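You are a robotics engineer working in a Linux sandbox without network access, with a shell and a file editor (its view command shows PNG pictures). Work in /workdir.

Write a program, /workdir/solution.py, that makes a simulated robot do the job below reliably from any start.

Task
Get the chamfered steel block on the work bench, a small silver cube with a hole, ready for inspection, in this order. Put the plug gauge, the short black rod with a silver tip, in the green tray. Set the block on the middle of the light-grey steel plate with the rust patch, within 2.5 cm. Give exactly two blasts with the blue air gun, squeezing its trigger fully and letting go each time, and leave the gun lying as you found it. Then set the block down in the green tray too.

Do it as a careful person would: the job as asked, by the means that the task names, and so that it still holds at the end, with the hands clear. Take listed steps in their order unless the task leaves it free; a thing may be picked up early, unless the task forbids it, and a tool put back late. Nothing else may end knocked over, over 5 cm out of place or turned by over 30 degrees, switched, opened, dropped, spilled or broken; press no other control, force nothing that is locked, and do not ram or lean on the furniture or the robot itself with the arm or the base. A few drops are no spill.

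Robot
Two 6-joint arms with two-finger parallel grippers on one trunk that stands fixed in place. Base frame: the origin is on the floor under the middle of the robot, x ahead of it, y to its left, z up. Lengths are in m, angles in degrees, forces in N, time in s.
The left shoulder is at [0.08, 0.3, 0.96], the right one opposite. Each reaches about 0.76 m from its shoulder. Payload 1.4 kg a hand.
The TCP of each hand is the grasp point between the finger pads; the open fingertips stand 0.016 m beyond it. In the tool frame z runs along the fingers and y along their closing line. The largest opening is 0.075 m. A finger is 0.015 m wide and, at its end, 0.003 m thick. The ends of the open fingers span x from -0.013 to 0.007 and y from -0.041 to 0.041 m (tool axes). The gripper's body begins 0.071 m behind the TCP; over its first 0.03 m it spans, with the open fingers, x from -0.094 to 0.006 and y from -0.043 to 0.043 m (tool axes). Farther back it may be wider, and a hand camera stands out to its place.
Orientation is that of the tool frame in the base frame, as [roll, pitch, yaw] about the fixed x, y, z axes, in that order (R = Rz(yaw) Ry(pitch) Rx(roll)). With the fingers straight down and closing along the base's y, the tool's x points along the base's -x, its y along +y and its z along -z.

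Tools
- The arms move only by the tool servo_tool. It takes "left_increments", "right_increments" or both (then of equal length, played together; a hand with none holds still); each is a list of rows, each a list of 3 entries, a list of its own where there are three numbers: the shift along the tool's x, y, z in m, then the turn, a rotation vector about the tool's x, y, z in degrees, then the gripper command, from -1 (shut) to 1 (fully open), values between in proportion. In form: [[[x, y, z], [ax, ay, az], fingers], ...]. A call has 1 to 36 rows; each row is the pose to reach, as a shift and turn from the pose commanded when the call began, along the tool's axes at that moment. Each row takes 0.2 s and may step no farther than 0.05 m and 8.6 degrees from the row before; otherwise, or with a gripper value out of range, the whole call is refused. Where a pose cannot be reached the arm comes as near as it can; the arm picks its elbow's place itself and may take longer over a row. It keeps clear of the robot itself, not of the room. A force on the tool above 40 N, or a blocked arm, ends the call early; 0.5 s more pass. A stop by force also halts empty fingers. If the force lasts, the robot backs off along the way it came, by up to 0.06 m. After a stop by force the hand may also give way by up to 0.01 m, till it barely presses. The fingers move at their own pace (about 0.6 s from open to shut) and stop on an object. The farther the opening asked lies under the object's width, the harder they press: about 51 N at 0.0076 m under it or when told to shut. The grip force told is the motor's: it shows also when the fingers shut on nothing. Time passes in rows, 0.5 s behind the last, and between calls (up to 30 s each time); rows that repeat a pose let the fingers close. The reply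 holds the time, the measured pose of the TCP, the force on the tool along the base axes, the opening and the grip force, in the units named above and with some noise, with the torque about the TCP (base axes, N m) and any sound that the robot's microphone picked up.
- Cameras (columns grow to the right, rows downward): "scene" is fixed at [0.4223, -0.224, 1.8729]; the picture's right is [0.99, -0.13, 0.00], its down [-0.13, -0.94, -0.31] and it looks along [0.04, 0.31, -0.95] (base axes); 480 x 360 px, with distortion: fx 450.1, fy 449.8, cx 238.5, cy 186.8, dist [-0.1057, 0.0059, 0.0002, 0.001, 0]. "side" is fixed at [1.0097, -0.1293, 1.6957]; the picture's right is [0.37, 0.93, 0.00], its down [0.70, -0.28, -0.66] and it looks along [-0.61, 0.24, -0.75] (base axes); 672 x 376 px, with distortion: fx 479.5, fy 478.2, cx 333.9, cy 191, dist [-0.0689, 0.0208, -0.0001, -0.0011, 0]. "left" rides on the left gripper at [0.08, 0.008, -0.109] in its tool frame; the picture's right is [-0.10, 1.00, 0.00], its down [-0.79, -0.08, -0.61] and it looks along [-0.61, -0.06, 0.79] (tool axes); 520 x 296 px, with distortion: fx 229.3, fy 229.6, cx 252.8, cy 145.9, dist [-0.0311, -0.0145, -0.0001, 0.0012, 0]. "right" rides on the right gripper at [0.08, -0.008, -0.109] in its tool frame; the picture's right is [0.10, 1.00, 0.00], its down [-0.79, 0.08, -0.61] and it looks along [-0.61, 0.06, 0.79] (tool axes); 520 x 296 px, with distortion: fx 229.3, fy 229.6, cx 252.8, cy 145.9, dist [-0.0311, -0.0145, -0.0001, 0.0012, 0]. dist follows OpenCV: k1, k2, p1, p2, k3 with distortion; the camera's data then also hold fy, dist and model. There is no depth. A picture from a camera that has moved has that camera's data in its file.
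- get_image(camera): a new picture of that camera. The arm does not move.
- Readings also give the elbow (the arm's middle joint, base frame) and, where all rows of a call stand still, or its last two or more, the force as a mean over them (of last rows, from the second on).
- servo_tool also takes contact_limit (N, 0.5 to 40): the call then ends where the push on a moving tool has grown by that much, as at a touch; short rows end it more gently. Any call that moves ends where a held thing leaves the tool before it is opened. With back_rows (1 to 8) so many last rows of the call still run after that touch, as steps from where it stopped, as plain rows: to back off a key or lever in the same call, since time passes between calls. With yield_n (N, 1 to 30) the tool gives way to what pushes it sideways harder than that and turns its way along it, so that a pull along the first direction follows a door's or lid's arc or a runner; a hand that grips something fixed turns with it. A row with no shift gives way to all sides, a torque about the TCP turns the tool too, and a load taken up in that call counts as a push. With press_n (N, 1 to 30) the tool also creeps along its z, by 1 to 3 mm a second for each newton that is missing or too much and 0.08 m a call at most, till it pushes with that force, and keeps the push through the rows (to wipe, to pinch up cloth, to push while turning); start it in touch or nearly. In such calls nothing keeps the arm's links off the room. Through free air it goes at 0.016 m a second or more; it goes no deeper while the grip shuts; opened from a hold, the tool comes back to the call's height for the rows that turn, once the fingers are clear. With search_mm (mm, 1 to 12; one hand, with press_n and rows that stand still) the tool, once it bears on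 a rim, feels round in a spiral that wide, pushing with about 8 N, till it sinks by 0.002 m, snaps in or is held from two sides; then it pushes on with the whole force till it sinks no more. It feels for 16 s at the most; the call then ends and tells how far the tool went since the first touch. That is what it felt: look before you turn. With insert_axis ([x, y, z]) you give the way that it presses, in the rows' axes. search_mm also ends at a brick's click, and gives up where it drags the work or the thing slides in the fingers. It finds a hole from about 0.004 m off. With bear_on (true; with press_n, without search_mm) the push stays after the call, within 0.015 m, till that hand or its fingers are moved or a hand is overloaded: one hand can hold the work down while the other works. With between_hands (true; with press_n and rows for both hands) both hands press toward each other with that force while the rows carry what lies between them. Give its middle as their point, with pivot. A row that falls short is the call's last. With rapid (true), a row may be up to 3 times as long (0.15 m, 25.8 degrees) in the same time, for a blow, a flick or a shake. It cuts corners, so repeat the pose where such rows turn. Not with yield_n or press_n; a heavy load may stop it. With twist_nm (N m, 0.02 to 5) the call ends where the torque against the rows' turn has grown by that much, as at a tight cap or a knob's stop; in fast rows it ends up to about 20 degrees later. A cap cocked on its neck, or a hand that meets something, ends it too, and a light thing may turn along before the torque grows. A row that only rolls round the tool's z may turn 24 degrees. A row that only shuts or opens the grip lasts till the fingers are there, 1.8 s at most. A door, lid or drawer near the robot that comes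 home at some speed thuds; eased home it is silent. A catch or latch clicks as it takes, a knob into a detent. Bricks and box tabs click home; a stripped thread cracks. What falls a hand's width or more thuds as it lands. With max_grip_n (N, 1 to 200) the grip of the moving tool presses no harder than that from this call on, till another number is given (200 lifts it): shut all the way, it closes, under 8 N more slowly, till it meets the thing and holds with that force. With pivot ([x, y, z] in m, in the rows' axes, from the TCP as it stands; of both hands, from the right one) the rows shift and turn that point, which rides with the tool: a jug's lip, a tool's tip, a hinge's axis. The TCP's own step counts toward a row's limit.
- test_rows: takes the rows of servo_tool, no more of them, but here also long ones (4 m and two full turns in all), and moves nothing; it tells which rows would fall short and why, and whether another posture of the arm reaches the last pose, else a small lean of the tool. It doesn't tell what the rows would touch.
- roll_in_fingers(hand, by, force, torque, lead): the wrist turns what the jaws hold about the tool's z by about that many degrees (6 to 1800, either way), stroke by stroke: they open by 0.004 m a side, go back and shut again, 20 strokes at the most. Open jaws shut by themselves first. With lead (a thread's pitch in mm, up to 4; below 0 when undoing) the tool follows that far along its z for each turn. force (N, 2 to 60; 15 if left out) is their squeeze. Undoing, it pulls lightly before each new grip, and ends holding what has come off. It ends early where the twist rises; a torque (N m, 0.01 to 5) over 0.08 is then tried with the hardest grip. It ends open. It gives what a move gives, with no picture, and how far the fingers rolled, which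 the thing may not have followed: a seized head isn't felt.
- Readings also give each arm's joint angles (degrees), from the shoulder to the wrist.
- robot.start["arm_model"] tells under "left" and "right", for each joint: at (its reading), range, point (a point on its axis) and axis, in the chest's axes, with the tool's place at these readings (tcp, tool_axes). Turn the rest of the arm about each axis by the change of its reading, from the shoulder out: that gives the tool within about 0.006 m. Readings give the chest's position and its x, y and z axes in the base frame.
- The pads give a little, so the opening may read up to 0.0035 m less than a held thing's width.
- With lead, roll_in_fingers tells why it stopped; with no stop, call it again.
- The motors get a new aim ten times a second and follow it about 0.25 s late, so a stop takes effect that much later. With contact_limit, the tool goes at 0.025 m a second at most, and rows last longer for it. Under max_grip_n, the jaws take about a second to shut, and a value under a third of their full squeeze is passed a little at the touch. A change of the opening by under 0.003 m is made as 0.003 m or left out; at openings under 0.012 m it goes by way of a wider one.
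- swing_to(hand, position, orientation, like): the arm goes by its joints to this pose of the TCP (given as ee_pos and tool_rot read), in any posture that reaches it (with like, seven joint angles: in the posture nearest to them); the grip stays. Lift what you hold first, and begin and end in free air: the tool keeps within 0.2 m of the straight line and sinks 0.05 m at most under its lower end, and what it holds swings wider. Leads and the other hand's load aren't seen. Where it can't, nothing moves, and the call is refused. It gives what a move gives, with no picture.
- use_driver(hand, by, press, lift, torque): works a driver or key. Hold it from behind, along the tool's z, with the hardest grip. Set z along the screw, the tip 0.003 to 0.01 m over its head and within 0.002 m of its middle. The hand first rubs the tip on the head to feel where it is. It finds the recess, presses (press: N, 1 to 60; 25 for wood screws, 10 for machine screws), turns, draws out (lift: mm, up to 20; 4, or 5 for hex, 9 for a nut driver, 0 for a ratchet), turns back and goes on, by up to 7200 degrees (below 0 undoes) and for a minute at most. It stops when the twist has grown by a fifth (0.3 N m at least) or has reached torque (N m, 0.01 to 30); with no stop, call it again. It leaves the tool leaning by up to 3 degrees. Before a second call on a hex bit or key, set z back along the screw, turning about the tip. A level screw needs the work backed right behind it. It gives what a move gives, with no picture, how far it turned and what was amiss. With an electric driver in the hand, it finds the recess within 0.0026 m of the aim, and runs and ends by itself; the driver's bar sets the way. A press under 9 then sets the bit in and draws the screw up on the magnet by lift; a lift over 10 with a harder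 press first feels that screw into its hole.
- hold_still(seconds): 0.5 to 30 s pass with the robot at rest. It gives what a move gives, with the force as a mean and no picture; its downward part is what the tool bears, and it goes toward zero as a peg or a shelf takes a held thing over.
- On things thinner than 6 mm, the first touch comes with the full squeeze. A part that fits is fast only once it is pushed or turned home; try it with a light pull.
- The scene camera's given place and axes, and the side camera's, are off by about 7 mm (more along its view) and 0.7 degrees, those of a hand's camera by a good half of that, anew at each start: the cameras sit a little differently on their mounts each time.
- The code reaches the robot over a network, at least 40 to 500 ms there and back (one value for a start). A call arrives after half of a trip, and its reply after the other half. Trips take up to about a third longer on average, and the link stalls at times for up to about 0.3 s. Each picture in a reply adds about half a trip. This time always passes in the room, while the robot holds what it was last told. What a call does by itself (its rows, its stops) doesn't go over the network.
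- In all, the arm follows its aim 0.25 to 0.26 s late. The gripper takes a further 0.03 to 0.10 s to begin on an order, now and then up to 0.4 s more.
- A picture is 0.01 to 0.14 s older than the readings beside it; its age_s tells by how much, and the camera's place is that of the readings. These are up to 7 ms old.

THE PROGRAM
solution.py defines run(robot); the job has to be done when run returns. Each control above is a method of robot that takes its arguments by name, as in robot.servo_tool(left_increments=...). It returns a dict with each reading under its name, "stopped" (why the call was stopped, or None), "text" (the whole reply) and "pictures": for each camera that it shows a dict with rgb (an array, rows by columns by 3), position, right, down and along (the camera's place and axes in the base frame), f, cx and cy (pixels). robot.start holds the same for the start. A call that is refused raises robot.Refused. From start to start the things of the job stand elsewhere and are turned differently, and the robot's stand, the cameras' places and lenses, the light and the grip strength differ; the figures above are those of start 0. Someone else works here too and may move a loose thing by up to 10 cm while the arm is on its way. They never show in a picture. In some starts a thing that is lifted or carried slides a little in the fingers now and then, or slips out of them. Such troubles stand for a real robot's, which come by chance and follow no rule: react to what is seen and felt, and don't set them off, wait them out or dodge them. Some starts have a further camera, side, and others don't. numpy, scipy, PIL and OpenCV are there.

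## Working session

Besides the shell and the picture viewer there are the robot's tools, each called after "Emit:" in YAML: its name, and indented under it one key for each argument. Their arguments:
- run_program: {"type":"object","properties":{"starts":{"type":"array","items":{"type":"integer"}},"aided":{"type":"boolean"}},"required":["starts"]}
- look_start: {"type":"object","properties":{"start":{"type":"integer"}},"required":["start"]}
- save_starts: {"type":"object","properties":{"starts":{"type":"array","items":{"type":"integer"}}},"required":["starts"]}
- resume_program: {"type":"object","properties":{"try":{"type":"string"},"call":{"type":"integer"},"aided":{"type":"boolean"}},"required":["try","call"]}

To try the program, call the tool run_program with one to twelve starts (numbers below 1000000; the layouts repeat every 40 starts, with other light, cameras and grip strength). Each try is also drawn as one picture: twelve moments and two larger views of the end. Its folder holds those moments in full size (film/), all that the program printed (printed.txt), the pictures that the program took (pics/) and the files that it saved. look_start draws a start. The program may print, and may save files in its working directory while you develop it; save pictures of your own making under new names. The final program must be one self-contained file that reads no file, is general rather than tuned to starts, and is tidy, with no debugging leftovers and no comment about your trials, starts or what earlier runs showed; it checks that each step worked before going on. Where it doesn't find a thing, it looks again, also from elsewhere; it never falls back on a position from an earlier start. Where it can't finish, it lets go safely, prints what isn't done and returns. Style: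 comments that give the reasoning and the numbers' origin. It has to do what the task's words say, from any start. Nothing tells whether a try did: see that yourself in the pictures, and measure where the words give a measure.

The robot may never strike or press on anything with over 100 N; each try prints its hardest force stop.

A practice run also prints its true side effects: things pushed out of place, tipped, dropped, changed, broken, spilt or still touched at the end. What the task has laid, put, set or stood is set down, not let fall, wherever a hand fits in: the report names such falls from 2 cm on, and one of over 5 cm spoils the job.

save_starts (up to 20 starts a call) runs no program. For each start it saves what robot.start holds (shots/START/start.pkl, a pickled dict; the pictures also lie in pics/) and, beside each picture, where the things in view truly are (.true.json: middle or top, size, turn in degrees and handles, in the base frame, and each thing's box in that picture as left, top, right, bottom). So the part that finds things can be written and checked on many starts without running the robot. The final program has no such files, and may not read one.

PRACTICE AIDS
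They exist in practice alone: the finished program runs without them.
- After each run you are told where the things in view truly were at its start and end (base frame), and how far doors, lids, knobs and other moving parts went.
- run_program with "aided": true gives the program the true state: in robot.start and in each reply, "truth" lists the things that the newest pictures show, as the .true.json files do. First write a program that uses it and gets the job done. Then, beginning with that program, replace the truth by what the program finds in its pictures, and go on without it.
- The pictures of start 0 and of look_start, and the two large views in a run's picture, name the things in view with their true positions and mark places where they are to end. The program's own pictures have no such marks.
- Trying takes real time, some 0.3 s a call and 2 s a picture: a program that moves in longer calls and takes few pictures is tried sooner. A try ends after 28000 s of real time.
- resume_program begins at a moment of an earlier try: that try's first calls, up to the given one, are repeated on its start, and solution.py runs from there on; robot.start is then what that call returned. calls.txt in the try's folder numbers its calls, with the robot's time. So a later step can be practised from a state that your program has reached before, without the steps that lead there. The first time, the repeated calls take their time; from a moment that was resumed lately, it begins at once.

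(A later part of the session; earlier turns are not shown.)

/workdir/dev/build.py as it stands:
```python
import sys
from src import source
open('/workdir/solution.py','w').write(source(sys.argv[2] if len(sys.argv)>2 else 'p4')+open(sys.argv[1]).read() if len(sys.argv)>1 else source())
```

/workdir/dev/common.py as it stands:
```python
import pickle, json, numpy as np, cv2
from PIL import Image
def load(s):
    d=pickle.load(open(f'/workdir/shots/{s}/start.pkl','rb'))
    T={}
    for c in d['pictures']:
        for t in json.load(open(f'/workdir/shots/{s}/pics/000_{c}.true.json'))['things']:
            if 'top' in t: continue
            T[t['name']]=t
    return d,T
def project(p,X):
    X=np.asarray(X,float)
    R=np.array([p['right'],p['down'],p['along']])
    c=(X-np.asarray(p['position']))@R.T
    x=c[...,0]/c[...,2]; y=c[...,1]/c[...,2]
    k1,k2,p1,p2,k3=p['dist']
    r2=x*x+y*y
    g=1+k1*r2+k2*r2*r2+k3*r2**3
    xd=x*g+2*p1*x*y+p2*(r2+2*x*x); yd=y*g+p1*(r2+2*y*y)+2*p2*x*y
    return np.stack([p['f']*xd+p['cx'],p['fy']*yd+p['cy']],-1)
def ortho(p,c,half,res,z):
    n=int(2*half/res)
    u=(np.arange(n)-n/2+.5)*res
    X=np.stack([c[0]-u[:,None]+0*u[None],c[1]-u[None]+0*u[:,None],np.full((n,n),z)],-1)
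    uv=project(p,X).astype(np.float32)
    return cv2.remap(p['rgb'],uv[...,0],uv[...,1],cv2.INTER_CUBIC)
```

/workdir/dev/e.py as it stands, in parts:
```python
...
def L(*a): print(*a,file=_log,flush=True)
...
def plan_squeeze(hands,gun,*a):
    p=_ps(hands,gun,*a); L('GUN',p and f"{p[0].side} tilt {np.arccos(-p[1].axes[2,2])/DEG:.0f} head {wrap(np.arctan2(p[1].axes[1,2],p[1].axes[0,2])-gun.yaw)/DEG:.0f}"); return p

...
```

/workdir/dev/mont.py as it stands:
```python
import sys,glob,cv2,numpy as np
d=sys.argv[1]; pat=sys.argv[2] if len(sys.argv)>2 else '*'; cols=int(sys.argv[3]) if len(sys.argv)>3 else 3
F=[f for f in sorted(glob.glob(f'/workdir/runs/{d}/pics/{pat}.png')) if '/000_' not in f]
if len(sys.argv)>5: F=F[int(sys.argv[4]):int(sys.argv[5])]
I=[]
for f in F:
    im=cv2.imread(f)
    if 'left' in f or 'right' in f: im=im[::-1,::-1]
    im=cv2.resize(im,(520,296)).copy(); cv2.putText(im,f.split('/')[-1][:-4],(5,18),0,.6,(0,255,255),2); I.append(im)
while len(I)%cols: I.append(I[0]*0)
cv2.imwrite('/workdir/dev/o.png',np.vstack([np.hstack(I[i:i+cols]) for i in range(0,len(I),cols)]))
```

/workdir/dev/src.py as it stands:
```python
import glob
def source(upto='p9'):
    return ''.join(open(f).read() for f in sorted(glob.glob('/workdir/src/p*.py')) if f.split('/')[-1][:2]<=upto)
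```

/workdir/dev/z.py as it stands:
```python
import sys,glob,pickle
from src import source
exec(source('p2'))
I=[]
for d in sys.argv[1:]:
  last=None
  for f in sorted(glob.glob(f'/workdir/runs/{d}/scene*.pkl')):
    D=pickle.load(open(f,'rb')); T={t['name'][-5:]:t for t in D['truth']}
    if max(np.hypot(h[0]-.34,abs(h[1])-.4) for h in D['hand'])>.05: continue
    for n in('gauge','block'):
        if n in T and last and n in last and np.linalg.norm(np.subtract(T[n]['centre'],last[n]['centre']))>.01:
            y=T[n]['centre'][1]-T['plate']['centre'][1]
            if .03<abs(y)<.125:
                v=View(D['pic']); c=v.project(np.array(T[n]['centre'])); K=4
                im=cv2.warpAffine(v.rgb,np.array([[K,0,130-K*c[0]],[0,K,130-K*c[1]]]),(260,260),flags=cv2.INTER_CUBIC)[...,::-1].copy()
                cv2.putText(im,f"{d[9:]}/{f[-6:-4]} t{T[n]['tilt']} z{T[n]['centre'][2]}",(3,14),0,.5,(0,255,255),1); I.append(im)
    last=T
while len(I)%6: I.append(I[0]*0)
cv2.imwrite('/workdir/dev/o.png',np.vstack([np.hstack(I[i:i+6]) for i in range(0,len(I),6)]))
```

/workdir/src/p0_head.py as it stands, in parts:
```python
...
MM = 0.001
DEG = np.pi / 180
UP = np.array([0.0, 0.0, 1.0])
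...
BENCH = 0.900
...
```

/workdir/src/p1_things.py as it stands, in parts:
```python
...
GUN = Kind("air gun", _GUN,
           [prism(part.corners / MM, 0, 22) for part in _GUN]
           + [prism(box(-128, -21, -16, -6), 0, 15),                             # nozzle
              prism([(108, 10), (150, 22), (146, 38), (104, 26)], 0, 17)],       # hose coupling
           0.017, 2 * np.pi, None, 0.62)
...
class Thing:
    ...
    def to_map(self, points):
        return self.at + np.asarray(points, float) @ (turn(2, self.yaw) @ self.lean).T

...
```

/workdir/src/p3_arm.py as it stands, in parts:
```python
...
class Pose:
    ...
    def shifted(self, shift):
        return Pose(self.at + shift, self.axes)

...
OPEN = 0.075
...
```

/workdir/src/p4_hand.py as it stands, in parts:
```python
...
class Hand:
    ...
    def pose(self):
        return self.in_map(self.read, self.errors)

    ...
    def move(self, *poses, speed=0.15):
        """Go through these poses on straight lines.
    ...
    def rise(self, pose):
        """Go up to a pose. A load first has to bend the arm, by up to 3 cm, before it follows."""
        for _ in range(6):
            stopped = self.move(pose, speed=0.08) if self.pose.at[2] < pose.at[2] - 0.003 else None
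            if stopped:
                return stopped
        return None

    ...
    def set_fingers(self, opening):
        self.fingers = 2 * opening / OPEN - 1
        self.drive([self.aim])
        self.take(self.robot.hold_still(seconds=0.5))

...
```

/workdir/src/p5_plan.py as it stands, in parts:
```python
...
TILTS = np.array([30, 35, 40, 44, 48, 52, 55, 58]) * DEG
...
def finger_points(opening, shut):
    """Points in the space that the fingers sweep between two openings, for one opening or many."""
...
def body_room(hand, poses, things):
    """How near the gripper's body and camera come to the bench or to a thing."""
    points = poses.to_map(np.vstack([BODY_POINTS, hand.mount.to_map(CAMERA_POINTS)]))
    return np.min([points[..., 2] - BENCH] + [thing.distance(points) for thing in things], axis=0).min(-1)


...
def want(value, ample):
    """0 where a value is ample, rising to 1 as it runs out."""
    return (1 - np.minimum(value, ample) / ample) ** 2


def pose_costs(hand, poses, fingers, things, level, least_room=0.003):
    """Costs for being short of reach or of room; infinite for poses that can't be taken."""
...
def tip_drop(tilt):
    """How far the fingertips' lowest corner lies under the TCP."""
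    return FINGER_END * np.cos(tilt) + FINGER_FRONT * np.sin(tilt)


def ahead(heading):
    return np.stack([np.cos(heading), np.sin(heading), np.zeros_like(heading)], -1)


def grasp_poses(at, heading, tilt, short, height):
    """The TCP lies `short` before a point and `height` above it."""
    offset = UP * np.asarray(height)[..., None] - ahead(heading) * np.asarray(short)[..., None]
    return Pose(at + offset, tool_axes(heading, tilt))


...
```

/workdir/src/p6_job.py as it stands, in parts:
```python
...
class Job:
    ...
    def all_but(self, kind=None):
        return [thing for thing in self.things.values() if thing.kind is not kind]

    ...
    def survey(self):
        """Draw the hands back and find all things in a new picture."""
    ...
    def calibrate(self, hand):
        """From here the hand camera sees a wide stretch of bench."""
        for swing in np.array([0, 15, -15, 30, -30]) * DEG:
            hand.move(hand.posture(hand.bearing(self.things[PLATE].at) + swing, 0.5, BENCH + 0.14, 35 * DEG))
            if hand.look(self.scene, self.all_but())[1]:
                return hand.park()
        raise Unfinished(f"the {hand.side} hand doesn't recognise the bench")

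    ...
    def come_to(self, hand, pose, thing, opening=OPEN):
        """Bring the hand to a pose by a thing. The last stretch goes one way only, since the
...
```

Emit:
run_program:
  starts: [5,8]
  aided: true

```text
start 5: the program ran to its end; ended at 150 s after 124 calls; force stops 0; side effects: bench gun was pushed out of place; picture: runs/015_start5/film.png
truly, at the start (base frame, m): plug gauge middle [0.56, -0.05, 0.925], turned 180.0 degrees; green tray middle [0.61, 0.125, 0.914], turned -180.0 degrees; chamfered steel block middle [0.676, -0.159, 0.918], turned 173.0 degrees; steel plate middle [0.56, -0.05, 0.908], turned -90.0 degrees; blue air gun trigger middle [0.586, -0.23, 0.91], turned to -0.0 degrees (shut 0.0, open 14.0); green tray top [0.61, 0.125, 0.902], turned 179.0 degrees; steel slug middle [0.521, 0.43, 0.908], turned 180.0 degrees; steel slug middle [0.54, 0.411, 0.908], turned 180.0 degrees; scrap tin middle [0.54, 0.43, 0.93], turned -180.0 degrees; steel slug middle [0.54, 0.449, 0.908], turned -180.0 degrees; steel slug middle [0.559, 0.43, 0.908], turned 180.0 degrees; air blow gun middle [0.553, -0.245, 0.911], turned -4.0 degrees; wire brush middle [0.63, 0.61, 0.92], turned -100.0 degrees; vice jaw middle [0.788, 0.31, 0.943], slid to 0.0 (shut -0.03, open 0.052)
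truly, at the end (base frame, m): plug gauge middle [0.56, -0.05, 0.925], turned 180.0 degrees; green tray middle [0.61, 0.125, 0.914], turned -180.0 degrees; chamfered steel block middle [0.676, -0.159, 0.918], turned 173.0 degrees; steel plate middle [0.56, -0.05, 0.908], turned -90.0 degrees; blue air gun trigger middle [0.631, -0.306, 0.911], turned to -0.0 degrees (shut 0.0, open 14.0); green tray top [0.61, 0.125, 0.902], turned 179.0 degrees; steel slug middle [0.521, 0.43, 0.908], turned 180.0 degrees; scrap tin middle [0.54, 0.43, 0.93], turned -180.0 degrees; steel slug middle [0.54, 0.411, 0.908], turned 180.0 degrees; steel slug middle [0.54, 0.449, 0.908], turned -180.0 degrees; steel slug middle [0.559, 0.43, 0.908], turned 180.0 degrees; air blow gun middle [0.601, -0.286, 0.911], turned -61.0 degrees; wire brush middle [0.63, 0.61, 0.92], turned -100.0 degrees
truly, parts that move: blue air gun trigger turns from 0 (shut) to 14 (open) degrees: -0 at the start, -0 to 14 on the way, -0 at the end; vice jaw slides from -30 (shut) to 52 (open) mm: 0 at the start, 0 to 0 on the way, 0 at the end

start 8: the program ran to its end; ended at 140 s after 125 calls; force stops 0; side effects: bench gun was pushed out of place; picture: runs/015_start8/film.png
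truly, at the start (base frame, m): plug gauge middle [0.56, 0.0, 0.925], turned 180.0 degrees; green tray middle [0.596, 0.174, 0.914], turned -177.0 degrees; chamfered steel block middle [0.71, -0.092, 0.918], turned 15.0 degrees; steel plate middle [0.56, 0.0, 0.908], turned -90.0 degrees; blue air gun trigger middle [0.586, -0.18, 0.91], turned to -0.0 degrees (shut 0.0, open 14.0); green tray top [0.596, 0.174, 0.902], turned -178.0 degrees; air blow gun middle [0.553, -0.195, 0.911], turned -4.0 degrees; steel slug middle [0.521, 0.48, 0.908], turned 180.0 degrees; steel slug middle [0.54, 0.461, 0.908], turned 180.0 degrees; scrap tin middle [0.54, 0.48, 0.93], turned -180.0 degrees; steel slug middle [0.54, 0.499, 0.908], turned -180.0 degrees; steel slug middle [0.559, 0.48, 0.908], turned 180.0 degrees
truly, at the end (base frame, m): plug gauge middle [0.56, 0.0, 0.925], turned 180.0 degrees; green tray middle [0.596, 0.174, 0.914], turned -177.0 degrees; chamfered steel block middle [0.71, -0.092, 0.918], turned 15.0 degrees; steel plate middle [0.56, 0.0, 0.908], turned -90.0 degrees; blue air gun trigger middle [0.609, -0.209, 0.91], turned to -0.0 degrees (shut 0.0, open 14.0); green tray top [0.596, 0.174, 0.902], turned -178.0 degrees; steel slug middle [0.521, 0.48, 0.908], turned 180.0 degrees; scrap tin middle [0.54, 0.48, 0.93], turned -180.0 degrees; steel slug middle [0.54, 0.461, 0.908], turned 180.0 degrees; steel slug middle [0.54, 0.499, 0.908], turned -180.0 degrees; steel slug middle [0.559, 0.48, 0.908], turned 180.0 degrees; air blow gun middle [0.573, -0.204, 0.911], turned -36.0 degrees; wire brush middle [0.63, 0.66, 0.92], turned -100.0 degrees
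truly, parts that move: blue air gun trigger turns from 0 (shut) to 14 (open) degrees: -0 at the start, -0 to 14 on the way, -0 at the end
```

```bash
cd /workdir/runs; for d in 015*; do echo $d; grep '^G ' $d/log.txt | cut -c3-; done
```

```text
015_start5
--- 37 57 7 tilt 35.0 gun [ 556. -241.  900.] 357.8
at    [ 553. -245.  911.] -4.0 0 hand head 34.9 op 75.0 [ 609.2 -240.2  920.7] t 40.3
shut  [ 554. -259.  911.] 10.0 2 hand head 32.5 op 36.0 [ 618.3 -241.1  922.7] t 43.6
open  [ 558. -257.  911.] -3.0 0 hand head 32.7 op 75.0 [ 616.1 -241.3  921.6] t 45.9
shut  [ 550. -262.  911.] 9.0 2 hand head 31.4 op 34.8 [ 619.6 -242.9  922.6] t 48.5
open  [ 555. -264.  911.] -1.0 0 hand head 31.9 op 74.8 [ 617.1 -242.7  921.6] t 50.7
wait  [ 555. -264.  911.] -1.0 0 hand head 32.0 op 74.8 [ 617.  -242.7  921.6] t 54.6
wait  [ 555. -264.  911.] -1.0 0 hand head 32.0 op 74.8 [ 617.  -242.7  921.5] t 58.3
back  [ 548. -258.  911.] -4.0 0 hand head 33.6 op 74.8 [ 607.9 -244.9  922. ] t 59.6
back  [ 549. -255.  911.] -12.0 0 hand head 33.2 op 74.8 [ 603.1 -247.3  962. ] t 61.2
back  [ 549. -255.  911.] -12.0 0 hand head 32.9 op 74.8 [ 596.5 -252.9  971.4] t 62.1
away  [ 549. -255.  911.] -12.0 0 hand head -21.3 op 74.8 [ 341.8 -405.7 1056.4] t 65.4
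--- 15 57 7 tilt 29.999999999999996 gun [ 552. -255.  900.] 351.2
at    [ 549. -255.  911.] -12.0 0 hand head 6.2 op 74.8 [ 604.7 -256.5  920. ] t 78.1
shut  [ 554. -252.  911.] -13.0 1 hand head 4.3 op 37.8 [ 612.  -260.1  921.7] t 81.2
open  [ 560. -257.  911.] -24.0 0 hand head 3.9 op 74.8 [ 612.  -261.1  921.3] t 83.4
shut  [ 558. -249.  911.] -21.0 1 hand head 3.4 op 38.2 [ 612.9 -263.5  921.4] t 86.1
open  [ 559. -256.  911.] -22.0 0 hand head 4.6 op 75.0 [ 612.  -261.5  920.8] t 88.4
wait  [ 559. -256.  911.] -22.0 0 hand head 4.6 op 74.8 [ 612.  -261.5  920.7] t 92.2
wait  [ 559. -256.  911.] -22.0 0 hand head 4.6 op 74.8 [ 612.  -261.5  920.7] t 96.0
back  [ 559. -256.  911.] -22.0 0 hand head 4.6 op 75.0 [ 601.8 -261.7  921.8] t 97.3
back  [ 559. -256.  911.] -22.0 0 hand head 5.1 op 75.0 [ 598.2 -261.4  957.2] t 98.6
back  [ 559. -256.  911.] -22.0 0 hand head 4.4 op 75.0 [ 590.9 -262.6  972.6] t 99.8
away  [ 559. -256.  911.] -22.0 0 hand head -19.7 op 75.0 [ 345.3 -402.4 1061.6] t 103.1
--- 15 57 7 tilt 29.999999999999996 gun [ 555. -255.  900.] 337.8
at    [ 559. -256.  911.] -22.0 0 hand head -7.3 op 75.0 [ 607.2 -268.9  921.2] t 115.8
shut  [ 568. -257.  912.] -25.0 2 hand head -8.2 op 39.6 [ 614.6 -275.6  923.5] t 118.6
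open  [ 573. -265.  911.] -36.0 0 hand head -7.8 op 74.6 [ 614.4 -274.9  923.3] t 121.0
shut  [ 573. -256.  911.] -34.0 1 hand head -9.4 op 39.8 [ 614.5 -279.6  923.3] t 123.8
open  [ 577. -262.  911.] -41.0 0 hand head -8.1 op 74.8 [ 613.7 -275.5  921. ] t 126.0
wait  [ 577. -262.  911.] -41.0 0 hand head -8.1 op 74.8 [ 613.4 -275.4  921. ] t 129.9
wait  [ 577. -262.  911.] -41.0 0 hand head -8.1 op 74.8 [ 613.3 -275.4  921. ] t 133.7
back  [ 578. -262.  911.] -44.0 0 hand head -8.9 op 74.8 [ 602.8 -275.7  923.7] t 134.9
back  [ 598. -282.  911.] -60.0 0 hand head -7.1 op 74.8 [ 599.1 -270.   960.5] t 136.3
back  [ 601. -286.  911.] -61.0 0 hand head -7.3 op 74.8 [ 592.2 -271.6  972.7] t 137.4
away  [ 601. -286.  911.] -61.0 0 hand head -20.7 op 74.8 [ 344.8 -401.9 1060.7] t 140.7
015_start8
--- 37 57 7 tilt 35.0 gun [ 551. -201.  900.] 357.8
at    [ 553. -195.  911.] -4.0 0 hand head 35.0 op 75.0 [ 604.8 -197.6  919.5] t 40.3
shut  [ 553. -211.  911.] 12.0 1 hand head 32.8 op 37.0 [ 611.7 -200.3  920.8] t 43.1
open  [ 558. -209.  911.] -2.0 0 hand head 32.8 op 75.0 [ 611.1 -200.8  919.5] t 45.3
shut  [ 550. -214.  911.] 11.0 0 hand head 32.0 op 35.8 [ 613.3 -201.8  920.4] t 48.5
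open  [ 554. -215.  911.] 0.0 0 hand head 32.3 op 74.9 [ 610.8 -201.5  919.4] t 50.7
wait  [ 554. -214.  911.] 0.0 0 hand head 32.3 op 74.9 [ 610.7 -201.5  919.3] t 54.5
wait  [ 554. -214.  911.] 0.0 0 hand head 32.3 op 74.9 [ 610.7 -201.5  919.3] t 58.2
back  [ 548. -209.  911.] -3.0 0 hand head 33.7 op 74.9 [ 602.2 -203.3  919.8] t 59.4
back  [ 545. -205.  911.] -6.0 0 hand head 33.7 op 74.8 [ 595.3 -206.1  958.3] t 60.7
back  [ 545. -205.  911.] -6.0 0 hand head 33.1 op 74.8 [ 591.8 -213.8  968.9] t 61.8
away  [ 545. -205.  911.] -6.0 0 hand head -21.1 op 74.8 [ 345.7 -403.7 1060.4] t 65.3
--- 15 57 7 tilt 29.999999999999996 gun [ 542. -207.  900.] 352.2
at    [ 545. -205.  911.] -6.0 0 hand head 7.5 op 74.8 [ 597.  -208.2  923.5] t 77.6
shut  [ 550. -201.  911.] -8.0 1 hand head 5.9 op 38.4 [ 602.3 -212.2  925. ] t 80.3
open  [ 556. -205.  911.] -22.0 0 hand head 5.9 op 75.0 [ 600.2 -211.7  923.6] t 82.4
shut  [ 556. -197.  911.] -19.0 1 hand head 4.2 op 38.6 [ 604.6 -216.9  924.2] t 85.5
open  [ 557. -202.  911.] -21.0 0 hand head 6.0 op 74.6 [ 601.9 -212.2  923.2] t 87.6
wait  [ 557. -202.  911.] -21.0 0 hand head 6.2 op 74.6 [ 601.7 -212.   922.9] t 91.4
wait  [ 557. -202.  911.] -21.0 0 hand head 6.2 op 74.6 [ 601.6 -212.1  922.7] t 95.0
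back  [ 557. -202.  911.] -21.0 0 hand head 6.1 op 74.6 [ 589.1 -213.7  921.1] t 96.2
back  [ 557. -202.  911.] -21.0 0 hand head 6.4 op 74.6 [ 588.9 -212.1  961.4] t 97.5
back  [ 557. -202.  911.] -21.0 0 hand head 6.3 op 74.6 [ 581.7 -213.9  977.1] t 98.6
away  [ 557. -202.  911.] -21.0 0 hand head -19.9 op 74.6 [ 342.6 -403.  1060.3] t 102.0
--- 15 57 7 tilt 29.999999999999996 gun [ 553. -204.  900.] 336.3
at    [ 557. -202.  911.] -21.0 0 hand head -8.7 op 74.6 [ 604.7 -219.4  918.1] t 115.0
shut  [ 565. -201.  911.] -23.0 1 hand head -9.9 op 40.2 [ 610.6 -225.8  919. ] t 117.7
open  [ 571. -209.  911.] -35.0 0 hand head -9.9 op 75.0 [ 609.1 -224.9  916.7] t 119.9
shut  [ 573. -199.  911.] -35.0 0 hand head -11.3 op 41.0 [ 609.7 -230.2  916.7] t 122.7
open  [ 573. -204.  911.] -36.0 0 hand head -10.1 op 74.9 [ 608.9 -225.6  915.9] t 124.9
wait  [ 573. -204.  911.] -36.0 0 hand head -9.4 op 75.0 [ 608.7 -224.5  915.5] t 128.6
wait  [ 573. -204.  911.] -36.0 0 hand head -9.4 op 75.0 [ 608.7 -224.4  915.5] t 132.3
back  [ 573. -204.  911.] -36.0 0 hand head -10.5 op 75.0 [ 598.2 -223.4  917.3] t 133.5
back  [ 573. -204.  911.] -36.0 0 hand head -8.6 op 75.0 [ 595.4 -220.8  952.8] t 134.9
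back  [ 573. -204.  911.] -36.0 0 hand head -9.0 op 75.0 [ 588.5 -220.4  969.8] t 136.0
away  [ 573. -204.  911.] -36.0 0 hand head -19.9 op 75.0 [ 345.3 -402.2 1060.3] t 139.4
```

```bash
cd /workdir/dev; python3 mont.py 015_start5 '*_right' 3 3 16; ls ../runs/015_start5/pics/*right.png | tr '\n' ' ' | sed 's#../runs/015_start5/pics/##g'
```

```text
000_right.png 008_right.png 014_right.png 018_right.png 036_right.png 041_right.png 048_right.png 055_right.png 059_right.png 077_right.png 082_right.png 089_right.png 096_right.png 100_right.png 117_right.png 122_right.png 129_right.png 
```

View /workdir/dev/o.png

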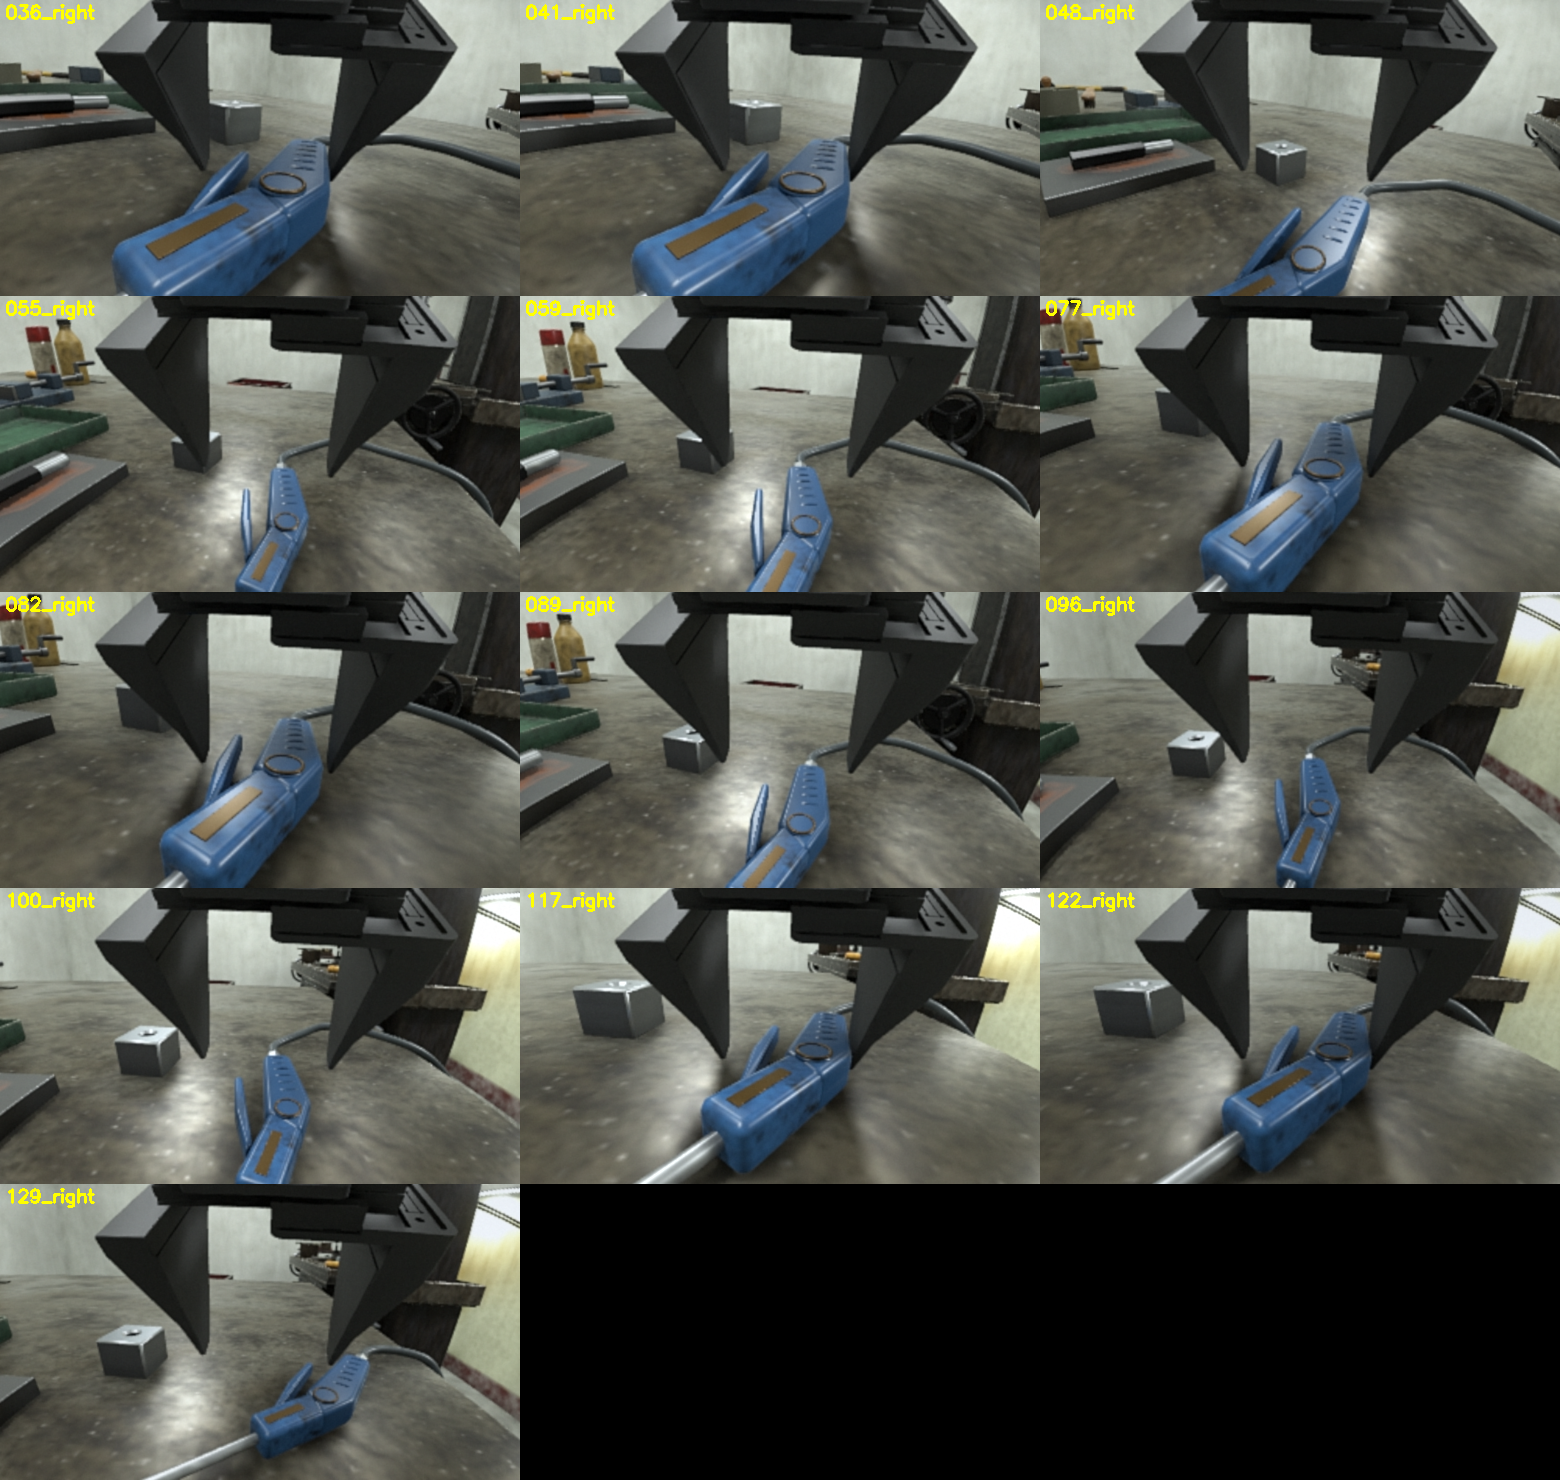

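```bash
cd /workdir/dev; cat > exp5.py <<'EOF'

def _gt(j,tag,h):
    r=j.robot.get_image(camera='scene')
    g=[t for t in r['truth'] if t['name']=='air blow gun']; tr=[t for t in r['truth'] if 'trigger' in t['name']]
    hd=np.arctan2(h.pose.axes[1,2],h.pose.axes[0,2])/DEG
    L('G',tag,g and (np.array(g[0]['centre'])*1000).round(1),g and g[0]['yaw'],'head %.1f'%hd,'op %.1f'%(h.opening*1000),(h.pose.at*1000).round(0))
def run(robot):
    j=Job(robot); j.survey()
    hand,_=plan_squeeze(j.hands,j.things[GUN],j.all_but())
    j.calibrate(hand)
    for head,px,py,side in [(33,56,12,8),(33,56,12,8),(33,56,12,0)]:
        gun=j.things[GUN]
        tilt=TILTS
        poses=grasp_poses(gun.to_map([px*MM,py*MM,0]),gun.yaw+head*DEG+0*tilt,tilt,0.004,tip_drop(tilt)+0.003)
        c=pose_costs(hand,poses,finger_points(OPEN,0.04),j.all_but(GUN),BENCH)+4*want(body_room(hand,poses,[gun]),0.02)+((tilt-TILTS[0])/.4)**2
        if not np.isfinite(c.min()): L('G skip',head); continue
        L('G ---',head,px,py,side,'tilt',round(tilt[c.argmin()]/DEG),'gun',(gun.at*1000).round(),round(gun.yaw/DEG,1))
        try:
            j.come_to(hand,poses[c.argmin()],gun)
            _gt(j,'at   ',hand)
            for i in range(2):
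                hand.set_fingers(0)
                hand.set_fingers(OPEN); _gt(j,'open ',hand)
            p=hand.pose
            if side:
                p=p.shifted(-ahead(np.array(gun.yaw+head*DEG+np.pi/2))*side*MM); hand.move(p,speed=.03); _gt(j,'side ',hand)
            robot.get_image(camera=hand.side)
            hand.rise(p.shifted(.035*UP)); _gt(j,'up   ',hand)
        except Upset as e: L('G',e)
        j.survey(); _gt(j,'away ',hand)
EOF
cat log.py exp5.py > e.py; python3 build.py e.py p9
```

```text
(no output)
```

Emit:
run_program:
  starts: [5,11,0]
  aided: true

```text
start 5: the program ran to its end; ended at 119 s after 93 calls; force stops 0; side effects: none; picture: runs/016_start5/film.png
truly, at the start (base frame, m): plug gauge middle [0.56, -0.05, 0.925], turned 180.0 degrees; green tray middle [0.61, 0.125, 0.914], turned -180.0 degrees; chamfered steel block middle [0.676, -0.159, 0.918], turned 173.0 degrees; steel plate middle [0.56, -0.05, 0.908], turned -90.0 degrees; blue air gun trigger middle [0.586, -0.23, 0.91], turned to -0.0 degrees (shut 0.0, open 14.0); green tray top [0.61, 0.125, 0.902], turned 179.0 degrees; steel slug middle [0.521, 0.43, 0.908], turned 180.0 degrees; steel slug middle [0.54, 0.411, 0.908], turned 180.0 degrees; scrap tin middle [0.54, 0.43, 0.93], turned -180.0 degrees; steel slug middle [0.54, 0.449, 0.908], turned -180.0 degrees; steel slug middle [0.559, 0.43, 0.908], turned 180.0 degrees; air blow gun middle [0.553, -0.245, 0.911], turned -4.0 degrees; wire brush middle [0.63, 0.61, 0.92], turned -100.0 degrees; vice jaw middle [0.788, 0.31, 0.943], slid to 0.0 (shut -0.03, open 0.052)
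truly, at the end (base frame, m): plug gauge middle [0.56, -0.05, 0.925], turned 180.0 degrees; green tray middle [0.61, 0.125, 0.914], turned -180.0 degrees; chamfered steel block middle [0.676, -0.159, 0.918], turned 173.0 degrees; steel plate middle [0.56, -0.05, 0.908], turned -90.0 degrees; blue air gun trigger middle [0.588, -0.258, 0.91], turned to -0.0 degrees (shut 0.0, open 14.0); green tray top [0.61, 0.125, 0.902], turned 179.0 degrees; steel slug middle [0.521, 0.43, 0.908], turned 180.0 degrees; scrap tin middle [0.54, 0.43, 0.93], turned -180.0 degrees; steel slug middle [0.54, 0.411, 0.908], turned 180.0 degrees; steel slug middle [0.54, 0.449, 0.908], turned -180.0 degrees; steel slug middle [0.559, 0.43, 0.908], turned 180.0 degrees; air blow gun middle [0.554, -0.268, 0.911], turned -11.0 degrees; wire brush middle [0.63, 0.61, 0.92], turned -100.0 degrees
truly, parts that move: blue air gun trigger turns from 0 (shut) to 14 (open) degrees: -0 at the start, -0 to 14 on the way, -0 at the end; vice jaw slides from -30 (shut) to 52 (open) mm: 0 at the start, 0 to 0 on the way, 0 at the end

start 11: the program ran to its end; ended at 136 s after 93 calls; force stops 0; side effects: none; picture: runs/016_start11/film.png
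truly, at the start (base frame, m): plug gauge middle [0.56, 0.0, 0.925], turned 180.0 degrees; green tray middle [0.61, 0.175, 0.914], turned -180.0 degrees; chamfered steel block middle [0.552, -0.113, 0.918], turned -13.0 degrees; steel plate middle [0.56, 0.0, 0.908], turned -90.0 degrees; blue air gun trigger middle [0.586, -0.18, 0.91], turned to -0.0 degrees (shut 0.0, open 14.0); green tray top [0.61, 0.175, 0.902], turned 179.0 degrees; air blow gun middle [0.553, -0.195, 0.911], turned -4.0 degrees; scrap tin middle [0.54, 0.48, 0.93], turned -180.0 degrees; steel slug middle [0.559, 0.48, 0.908], turned 180.0 degrees; steel slug middle [0.54, 0.499, 0.908], turned -180.0 degrees; vice jaw middle [0.788, 0.36, 0.943], slid to 0.0 (shut -0.03, open 0.052); wire brush middle [0.63, 0.66, 0.92], turned -100.0 degrees
truly, at the end (base frame, m): plug gauge middle [0.56, 0.0, 0.925], turned 180.0 degrees; green tray middle [0.61, 0.175, 0.914], turned -180.0 degrees; chamfered steel block middle [0.552, -0.113, 0.918], turned -13.0 degrees; steel plate middle [0.56, 0.0, 0.908], turned -90.0 degrees; blue air gun trigger middle [0.597, -0.199, 0.91], turned to -0.0 degrees (shut 0.0, open 14.0); green tray top [0.61, 0.175, 0.902], turned 179.0 degrees; scrap tin middle [0.54, 0.48, 0.93], turned -180.0 degrees; steel slug middle [0.54, 0.499, 0.908], turned -180.0 degrees; steel slug middle [0.559, 0.48, 0.908], turned 180.0 degrees; air blow gun middle [0.562, -0.21, 0.911], turned -11.0 degrees; wire brush middle [0.63, 0.66, 0.92], turned -100.0 degrees
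truly, parts that move: blue air gun trigger turns from 0 (shut) to 14 (open) degrees: -0 at the start, -0 to 14 on the way, -0 at the end; vice jaw slides from -30 (shut) to 52 (open) mm: 0 at the start, 0 to 0 on the way, 0 at the end

start 0: the program ran to its end; ended at 132 s after 94 calls; force stops 0; side effects: none; picture: runs/016_start0/film.png
truly, at the start (base frame, m): plug gauge middle [0.51, 0.0, 0.925], turned 180.0 degrees; green tray middle [0.56, 0.175, 0.914], turned -180.0 degrees; chamfered steel block middle [0.614, -0.118, 0.918], turned -118.0 degrees; steel plate middle [0.51, 0.0, 0.908], turned -90.0 degrees; blue air gun trigger middle [0.536, -0.18, 0.91], turned to -0.0 degrees (shut 0.0, open 14.0); green tray top [0.56, 0.175, 0.902], turned 179.0 degrees; air blow gun middle [0.503, -0.195, 0.911], turned -4.0 degrees; scrap tin middle [0.49, 0.48, 0.93], turned -180.0 degrees; steel slug middle [0.49, 0.499, 0.908], turned -180.0 degrees; wire brush middle [0.58, 0.66, 0.92], turned -100.0 degrees; vice jaw middle [0.738, 0.36, 0.943], slid to 0.0 (shut -0.03, open 0.052)
truly, at the end (base frame, m): plug gauge middle [0.51, 0.0, 0.925], turned 180.0 degrees; green tray middle [0.56, 0.175, 0.914], turned -180.0 degrees; chamfered steel block middle [0.614, -0.118, 0.918], turned -118.0 degrees; steel plate middle [0.51, 0.0, 0.908], turned -90.0 degrees; blue air gun trigger middle [0.544, -0.201, 0.91], turned to -0.0 degrees (shut 0.0, open 14.0); green tray top [0.56, 0.175, 0.902], turned 179.0 degrees; scrap tin middle [0.49, 0.48, 0.93], turned -180.0 degrees; steel slug middle [0.49, 0.499, 0.908], turned -180.0 degrees; air blow gun middle [0.509, -0.212, 0.911], turned -10.0 degrees; wire brush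 middle [0.58, 0.66, 0.92], turned -100.0 degrees; vice jaw middle [0.738, 0.36, 0.943], slid to 0.0 (shut -0.03, open 0.052)
truly, parts that move: blue air gun trigger turns from 0 (shut) to 14 (open) degrees: -0 at the start, -0 to 14 on the way, -0 at the end; vice jaw slides from -30 (shut) to 52 (open) mm: 0 at the start, 0 to 0 on the way, 0 at the end
```

```bash
cd /workdir/runs; for d in 016*; do echo $d; grep '^G ' $d/log.txt | cut -c3-; done
```

```text
016_start0
--- 33 56 12 8 tilt 30 gun [ 490. -198.  900.] 354.0
at    [ 503. -195.  911.] -4.0 head 26.1 op 75.0 [ 543. -194.  923.]
open  [ 508. -197.  911.] -8.0 head 25.4 op 75.0 [ 550. -194.  925.]
open  [ 507. -200.  911.] -8.0 head 24.5 op 75.0 [ 551. -196.  924.]
side  [ 506. -199.  911.] -9.0 head 25.1 op 75.0 [ 550. -199.  923.]
up    [ 506. -198.  911.] -10.0 head 25.1 op 75.0 [ 555. -203.  959.]
away  [ 506. -198.  911.] -10.0 head -19.2 op 75.0 [ 346. -403. 1048.]
--- 33 56 12 8 tilt 30 gun [ 492. -201.  900.] 347.0
at    [ 506. -198.  911.] -10.0 head 19.6 op 75.0 [ 545. -202.  922.]
open  [ 512. -202.  911.] -14.0 head 17.8 op 75.0 [ 553. -204.  924.]
open  [ 509. -203.  911.] -14.0 head 17.5 op 75.0 [ 553. -204.  924.]
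side  [ 509. -202.  911.] -14.0 head 18.0 op 75.0 [ 553. -207.  924.]
up    [ 509. -202.  911.] -14.0 head 18.4 op 75.0 [ 553. -210.  957.]
away  [ 509. -202.  911.] -14.0 head -17.3 op 75.0 [ 345. -404. 1047.]
--- 33 56 12 0 tilt 30 gun [ 496. -206.  900.] 344.0
at    [ 509. -202.  911.] -14.0 head 17.0 op 75.0 [ 549. -211.  920.]
open  [ 515. -209.  911.] -16.0 head 15.5 op 74.7 [ 555. -213.  922.]
open  [ 509. -212.  911.] -10.0 head 15.1 op 74.7 [ 554. -213.  922.]
up    [ 509. -212.  911.] -10.0 head 15.4 op 74.7 [ 554. -211.  957.]
away  [ 509. -212.  911.] -10.0 head -17.9 op 74.7 [ 346. -401. 1055.]
016_start11
--- 33 56 12 8 tilt 30 gun [ 555. -188.  900.] 354.7
at    [ 553. -195.  911.] -4.0 head 27.6 op 75.1 [ 607. -183.  919.]
open  [ 558. -193.  911.] -11.0 head 25.6 op 75.1 [ 612. -185.  919.]
open  [ 556. -200.  911.] -8.0 head 24.5 op 75.1 [ 615. -187.  920.]
side  [ 555. -198.  911.] -10.0 head 25.3 op 75.1 [ 614. -190.  920.]
up    [ 555. -198.  911.] -10.0 head 25.9 op 75.1 [ 617. -191.  953.]
away  [ 555. -198.  911.] -10.0 head -17.5 op 75.1 [ 350. -403. 1050.]
--- 33 56 12 8 tilt 30 gun [ 556. -190.  900.] 347.2
at    [ 555. -198.  911.] -10.0 head 20.5 op 75.1 [ 611. -192.  920.]
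open  [ 560. -201.  911.] -15.0 head 18.6 op 75.1 [ 615. -194.  921.]
open  [ 559. -205.  911.] -13.0 head 18.2 op 75.1 [ 618. -195.  921.]
side  [ 558. -205.  911.] -14.0 head 18.6 op 75.1 [ 617. -199.  920.]
up    [ 558. -204.  911.] -14.0 head 19.2 op 75.1 [ 618. -202.  955.]
away  [ 558. -204.  911.] -14.0 head -18.1 op 75.1 [ 349. -402. 1049.]
--- 33 56 12 0 tilt 30 gun [ 560. -197.  900.] 343.8
at    [ 558. -204.  911.] -14.0 head 16.8 op 75.1 [ 613. -202.  919.]
open  [ 561. -208.  911.] -11.0 head 15.0 op 75.1 [ 618. -204.  919.]
open  [ 562. -210.  911.] -11.0 head 15.2 op 74.7 [ 617. -205.  918.]
up    [ 562. -210.  911.] -11.0 head 15.9 op 74.7 [ 613. -203.  952.]
away  [ 562. -210.  911.] -11.0 head -17.3 op 74.7 [ 345. -398. 1046.]
016_start5
--- 33 56 12 8 tilt 35 gun [ 556. -241.  900.] 357.8
at    [ 553. -245.  911.] -4.0 head 30.5 op 75.0 [ 609. -234.  922.]
open  [ 558. -247.  911.] -8.0 head 28.1 op 74.8 [ 615. -236.  923.]
open  [ 554. -253.  911.] -5.0 head 28.1 op 75.0 [ 615. -237.  924.]
side  [ 554. -252.  911.] -6.0 head 29.0 op 75.0 [ 617. -240.  923.]
up    [ 554. -251.  911.] -9.0 head 29.0 op 75.0 [ 618. -242.  957.]
away  [ 554. -251.  911.] -9.0 head -17.9 op 75.0 [ 346. -402. 1046.]
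--- 33 56 12 8 tilt 30 gun [ 558. -248.  900.] 352.2
at    [ 554. -251.  911.] -9.0 head 25.2 op 75.0 [ 611. -245.  917.]
open  [ 557. -254.  911.] -13.0 head 22.1 op 74.4 [ 617. -249.  918.]
open  [ 554. -261.  911.] -9.0 head 22.2 op 75.0 [ 616. -249.  918.]
side  [ 554. -261.  911.] -9.0 head 22.9 op 75.0 [ 616. -251.  917.]
up    [ 554. -260.  911.] -10.0 head 23.4 op 75.0 [ 618. -254.  950.]
away  [ 554. -260.  911.] -10.0 head -17.0 op 75.0 [ 345. -404. 1042.]
--- 33 56 12 0 tilt 30 gun [ 556. -257.  900.] 350.8
at    [ 554. -260.  911.] -10.0 head 24.3 op 75.0 [ 609. -255.  917.]
open  [ 559. -267.  911.] -10.0 head 22.3 op 75.0 [ 615. -258.  918.]
open  [ 556. -270.  911.] -10.0 head 21.7 op 74.8 [ 615. -260.  918.]
up    [ 554. -268.  911.] -11.0 head 22.4 op 74.8 [ 611. -257.  954.]
away  [ 554. -268.  911.] -11.0 head -15.9 op 74.8 [ 347. -397. 1044.]
```

```bash
cd /workdir/dev; cat t_gauge.py; grep -h -c 'SOUND heard: click' ../runs/01[2-6]*/log.txt | tr '\n' ' '; echo; python3 z.py 013_start0 013_start3 013_start5 013_start8 013_start11 013_start13
```

```text
import sys,time
from src import source
exec(source('p2'))
from common import load
for s in range(int(sys.argv[1]),int(sys.argv[2])):
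    d,T=load(s); v=View(d['pictures']['scene']); t0=time.time()
    plate=refine(v,likely_places(v,PLATE)[0])
    off=plate.at[:2]-T['steel plate']['centre'][:2]
    C=likely_places(v,GAUGE,12)
    for c in C:
        if gap(c,plate)<.06: c.at[2]=PLATE_TOP
    F=sorted([refine(v,c) for c in C],key=lambda f:-f.score)
    def con(f):
        h=pick_pixels(v.grey,v.project(f.to_map(grid(np.linspace(-.04,.01,8),[-.004,0,.004],[.012]))[None])).mean()
        t=pick_pixels(v.grey,v.project(f.to_map(grid(np.linspace(.02,.04,5),[-.002,.002],[.012]))[None])).mean()
        return h-np.median(v.grey),t-h
    g=T['plug gauge']
    right=[f for f in F if np.linalg.norm(f.at[:2]-off-g['centre'][:2])<.012]
    wrong=[f for f in F if np.linalg.norm(f.at[:2]-off-g['centre'][:2])>.03]
    o=f'{s:2d}'
    for f in right[:1]: o+=f' R {f.score:.2f} {((f.at[:2]-off-g["centre"][:2])*1000).round()} {wrap(f.yaw-(g["yaw"]+180)*DEG)/DEG:4.0f} {con(f)[0]:.2f} {con(f)[1]:.2f}'
    for f in wrong[:3]: o+=f' | {f.score:.2f} {con(f)[0]:.2f} {con(f)[1]:.2f}'
    print(o,round(time.time()-t0,1),flush=True)
2 0 2 2 0 0 2 2 2 2 0 2 0 0 2 2 10 10 10 6 6 6 6 6 
```

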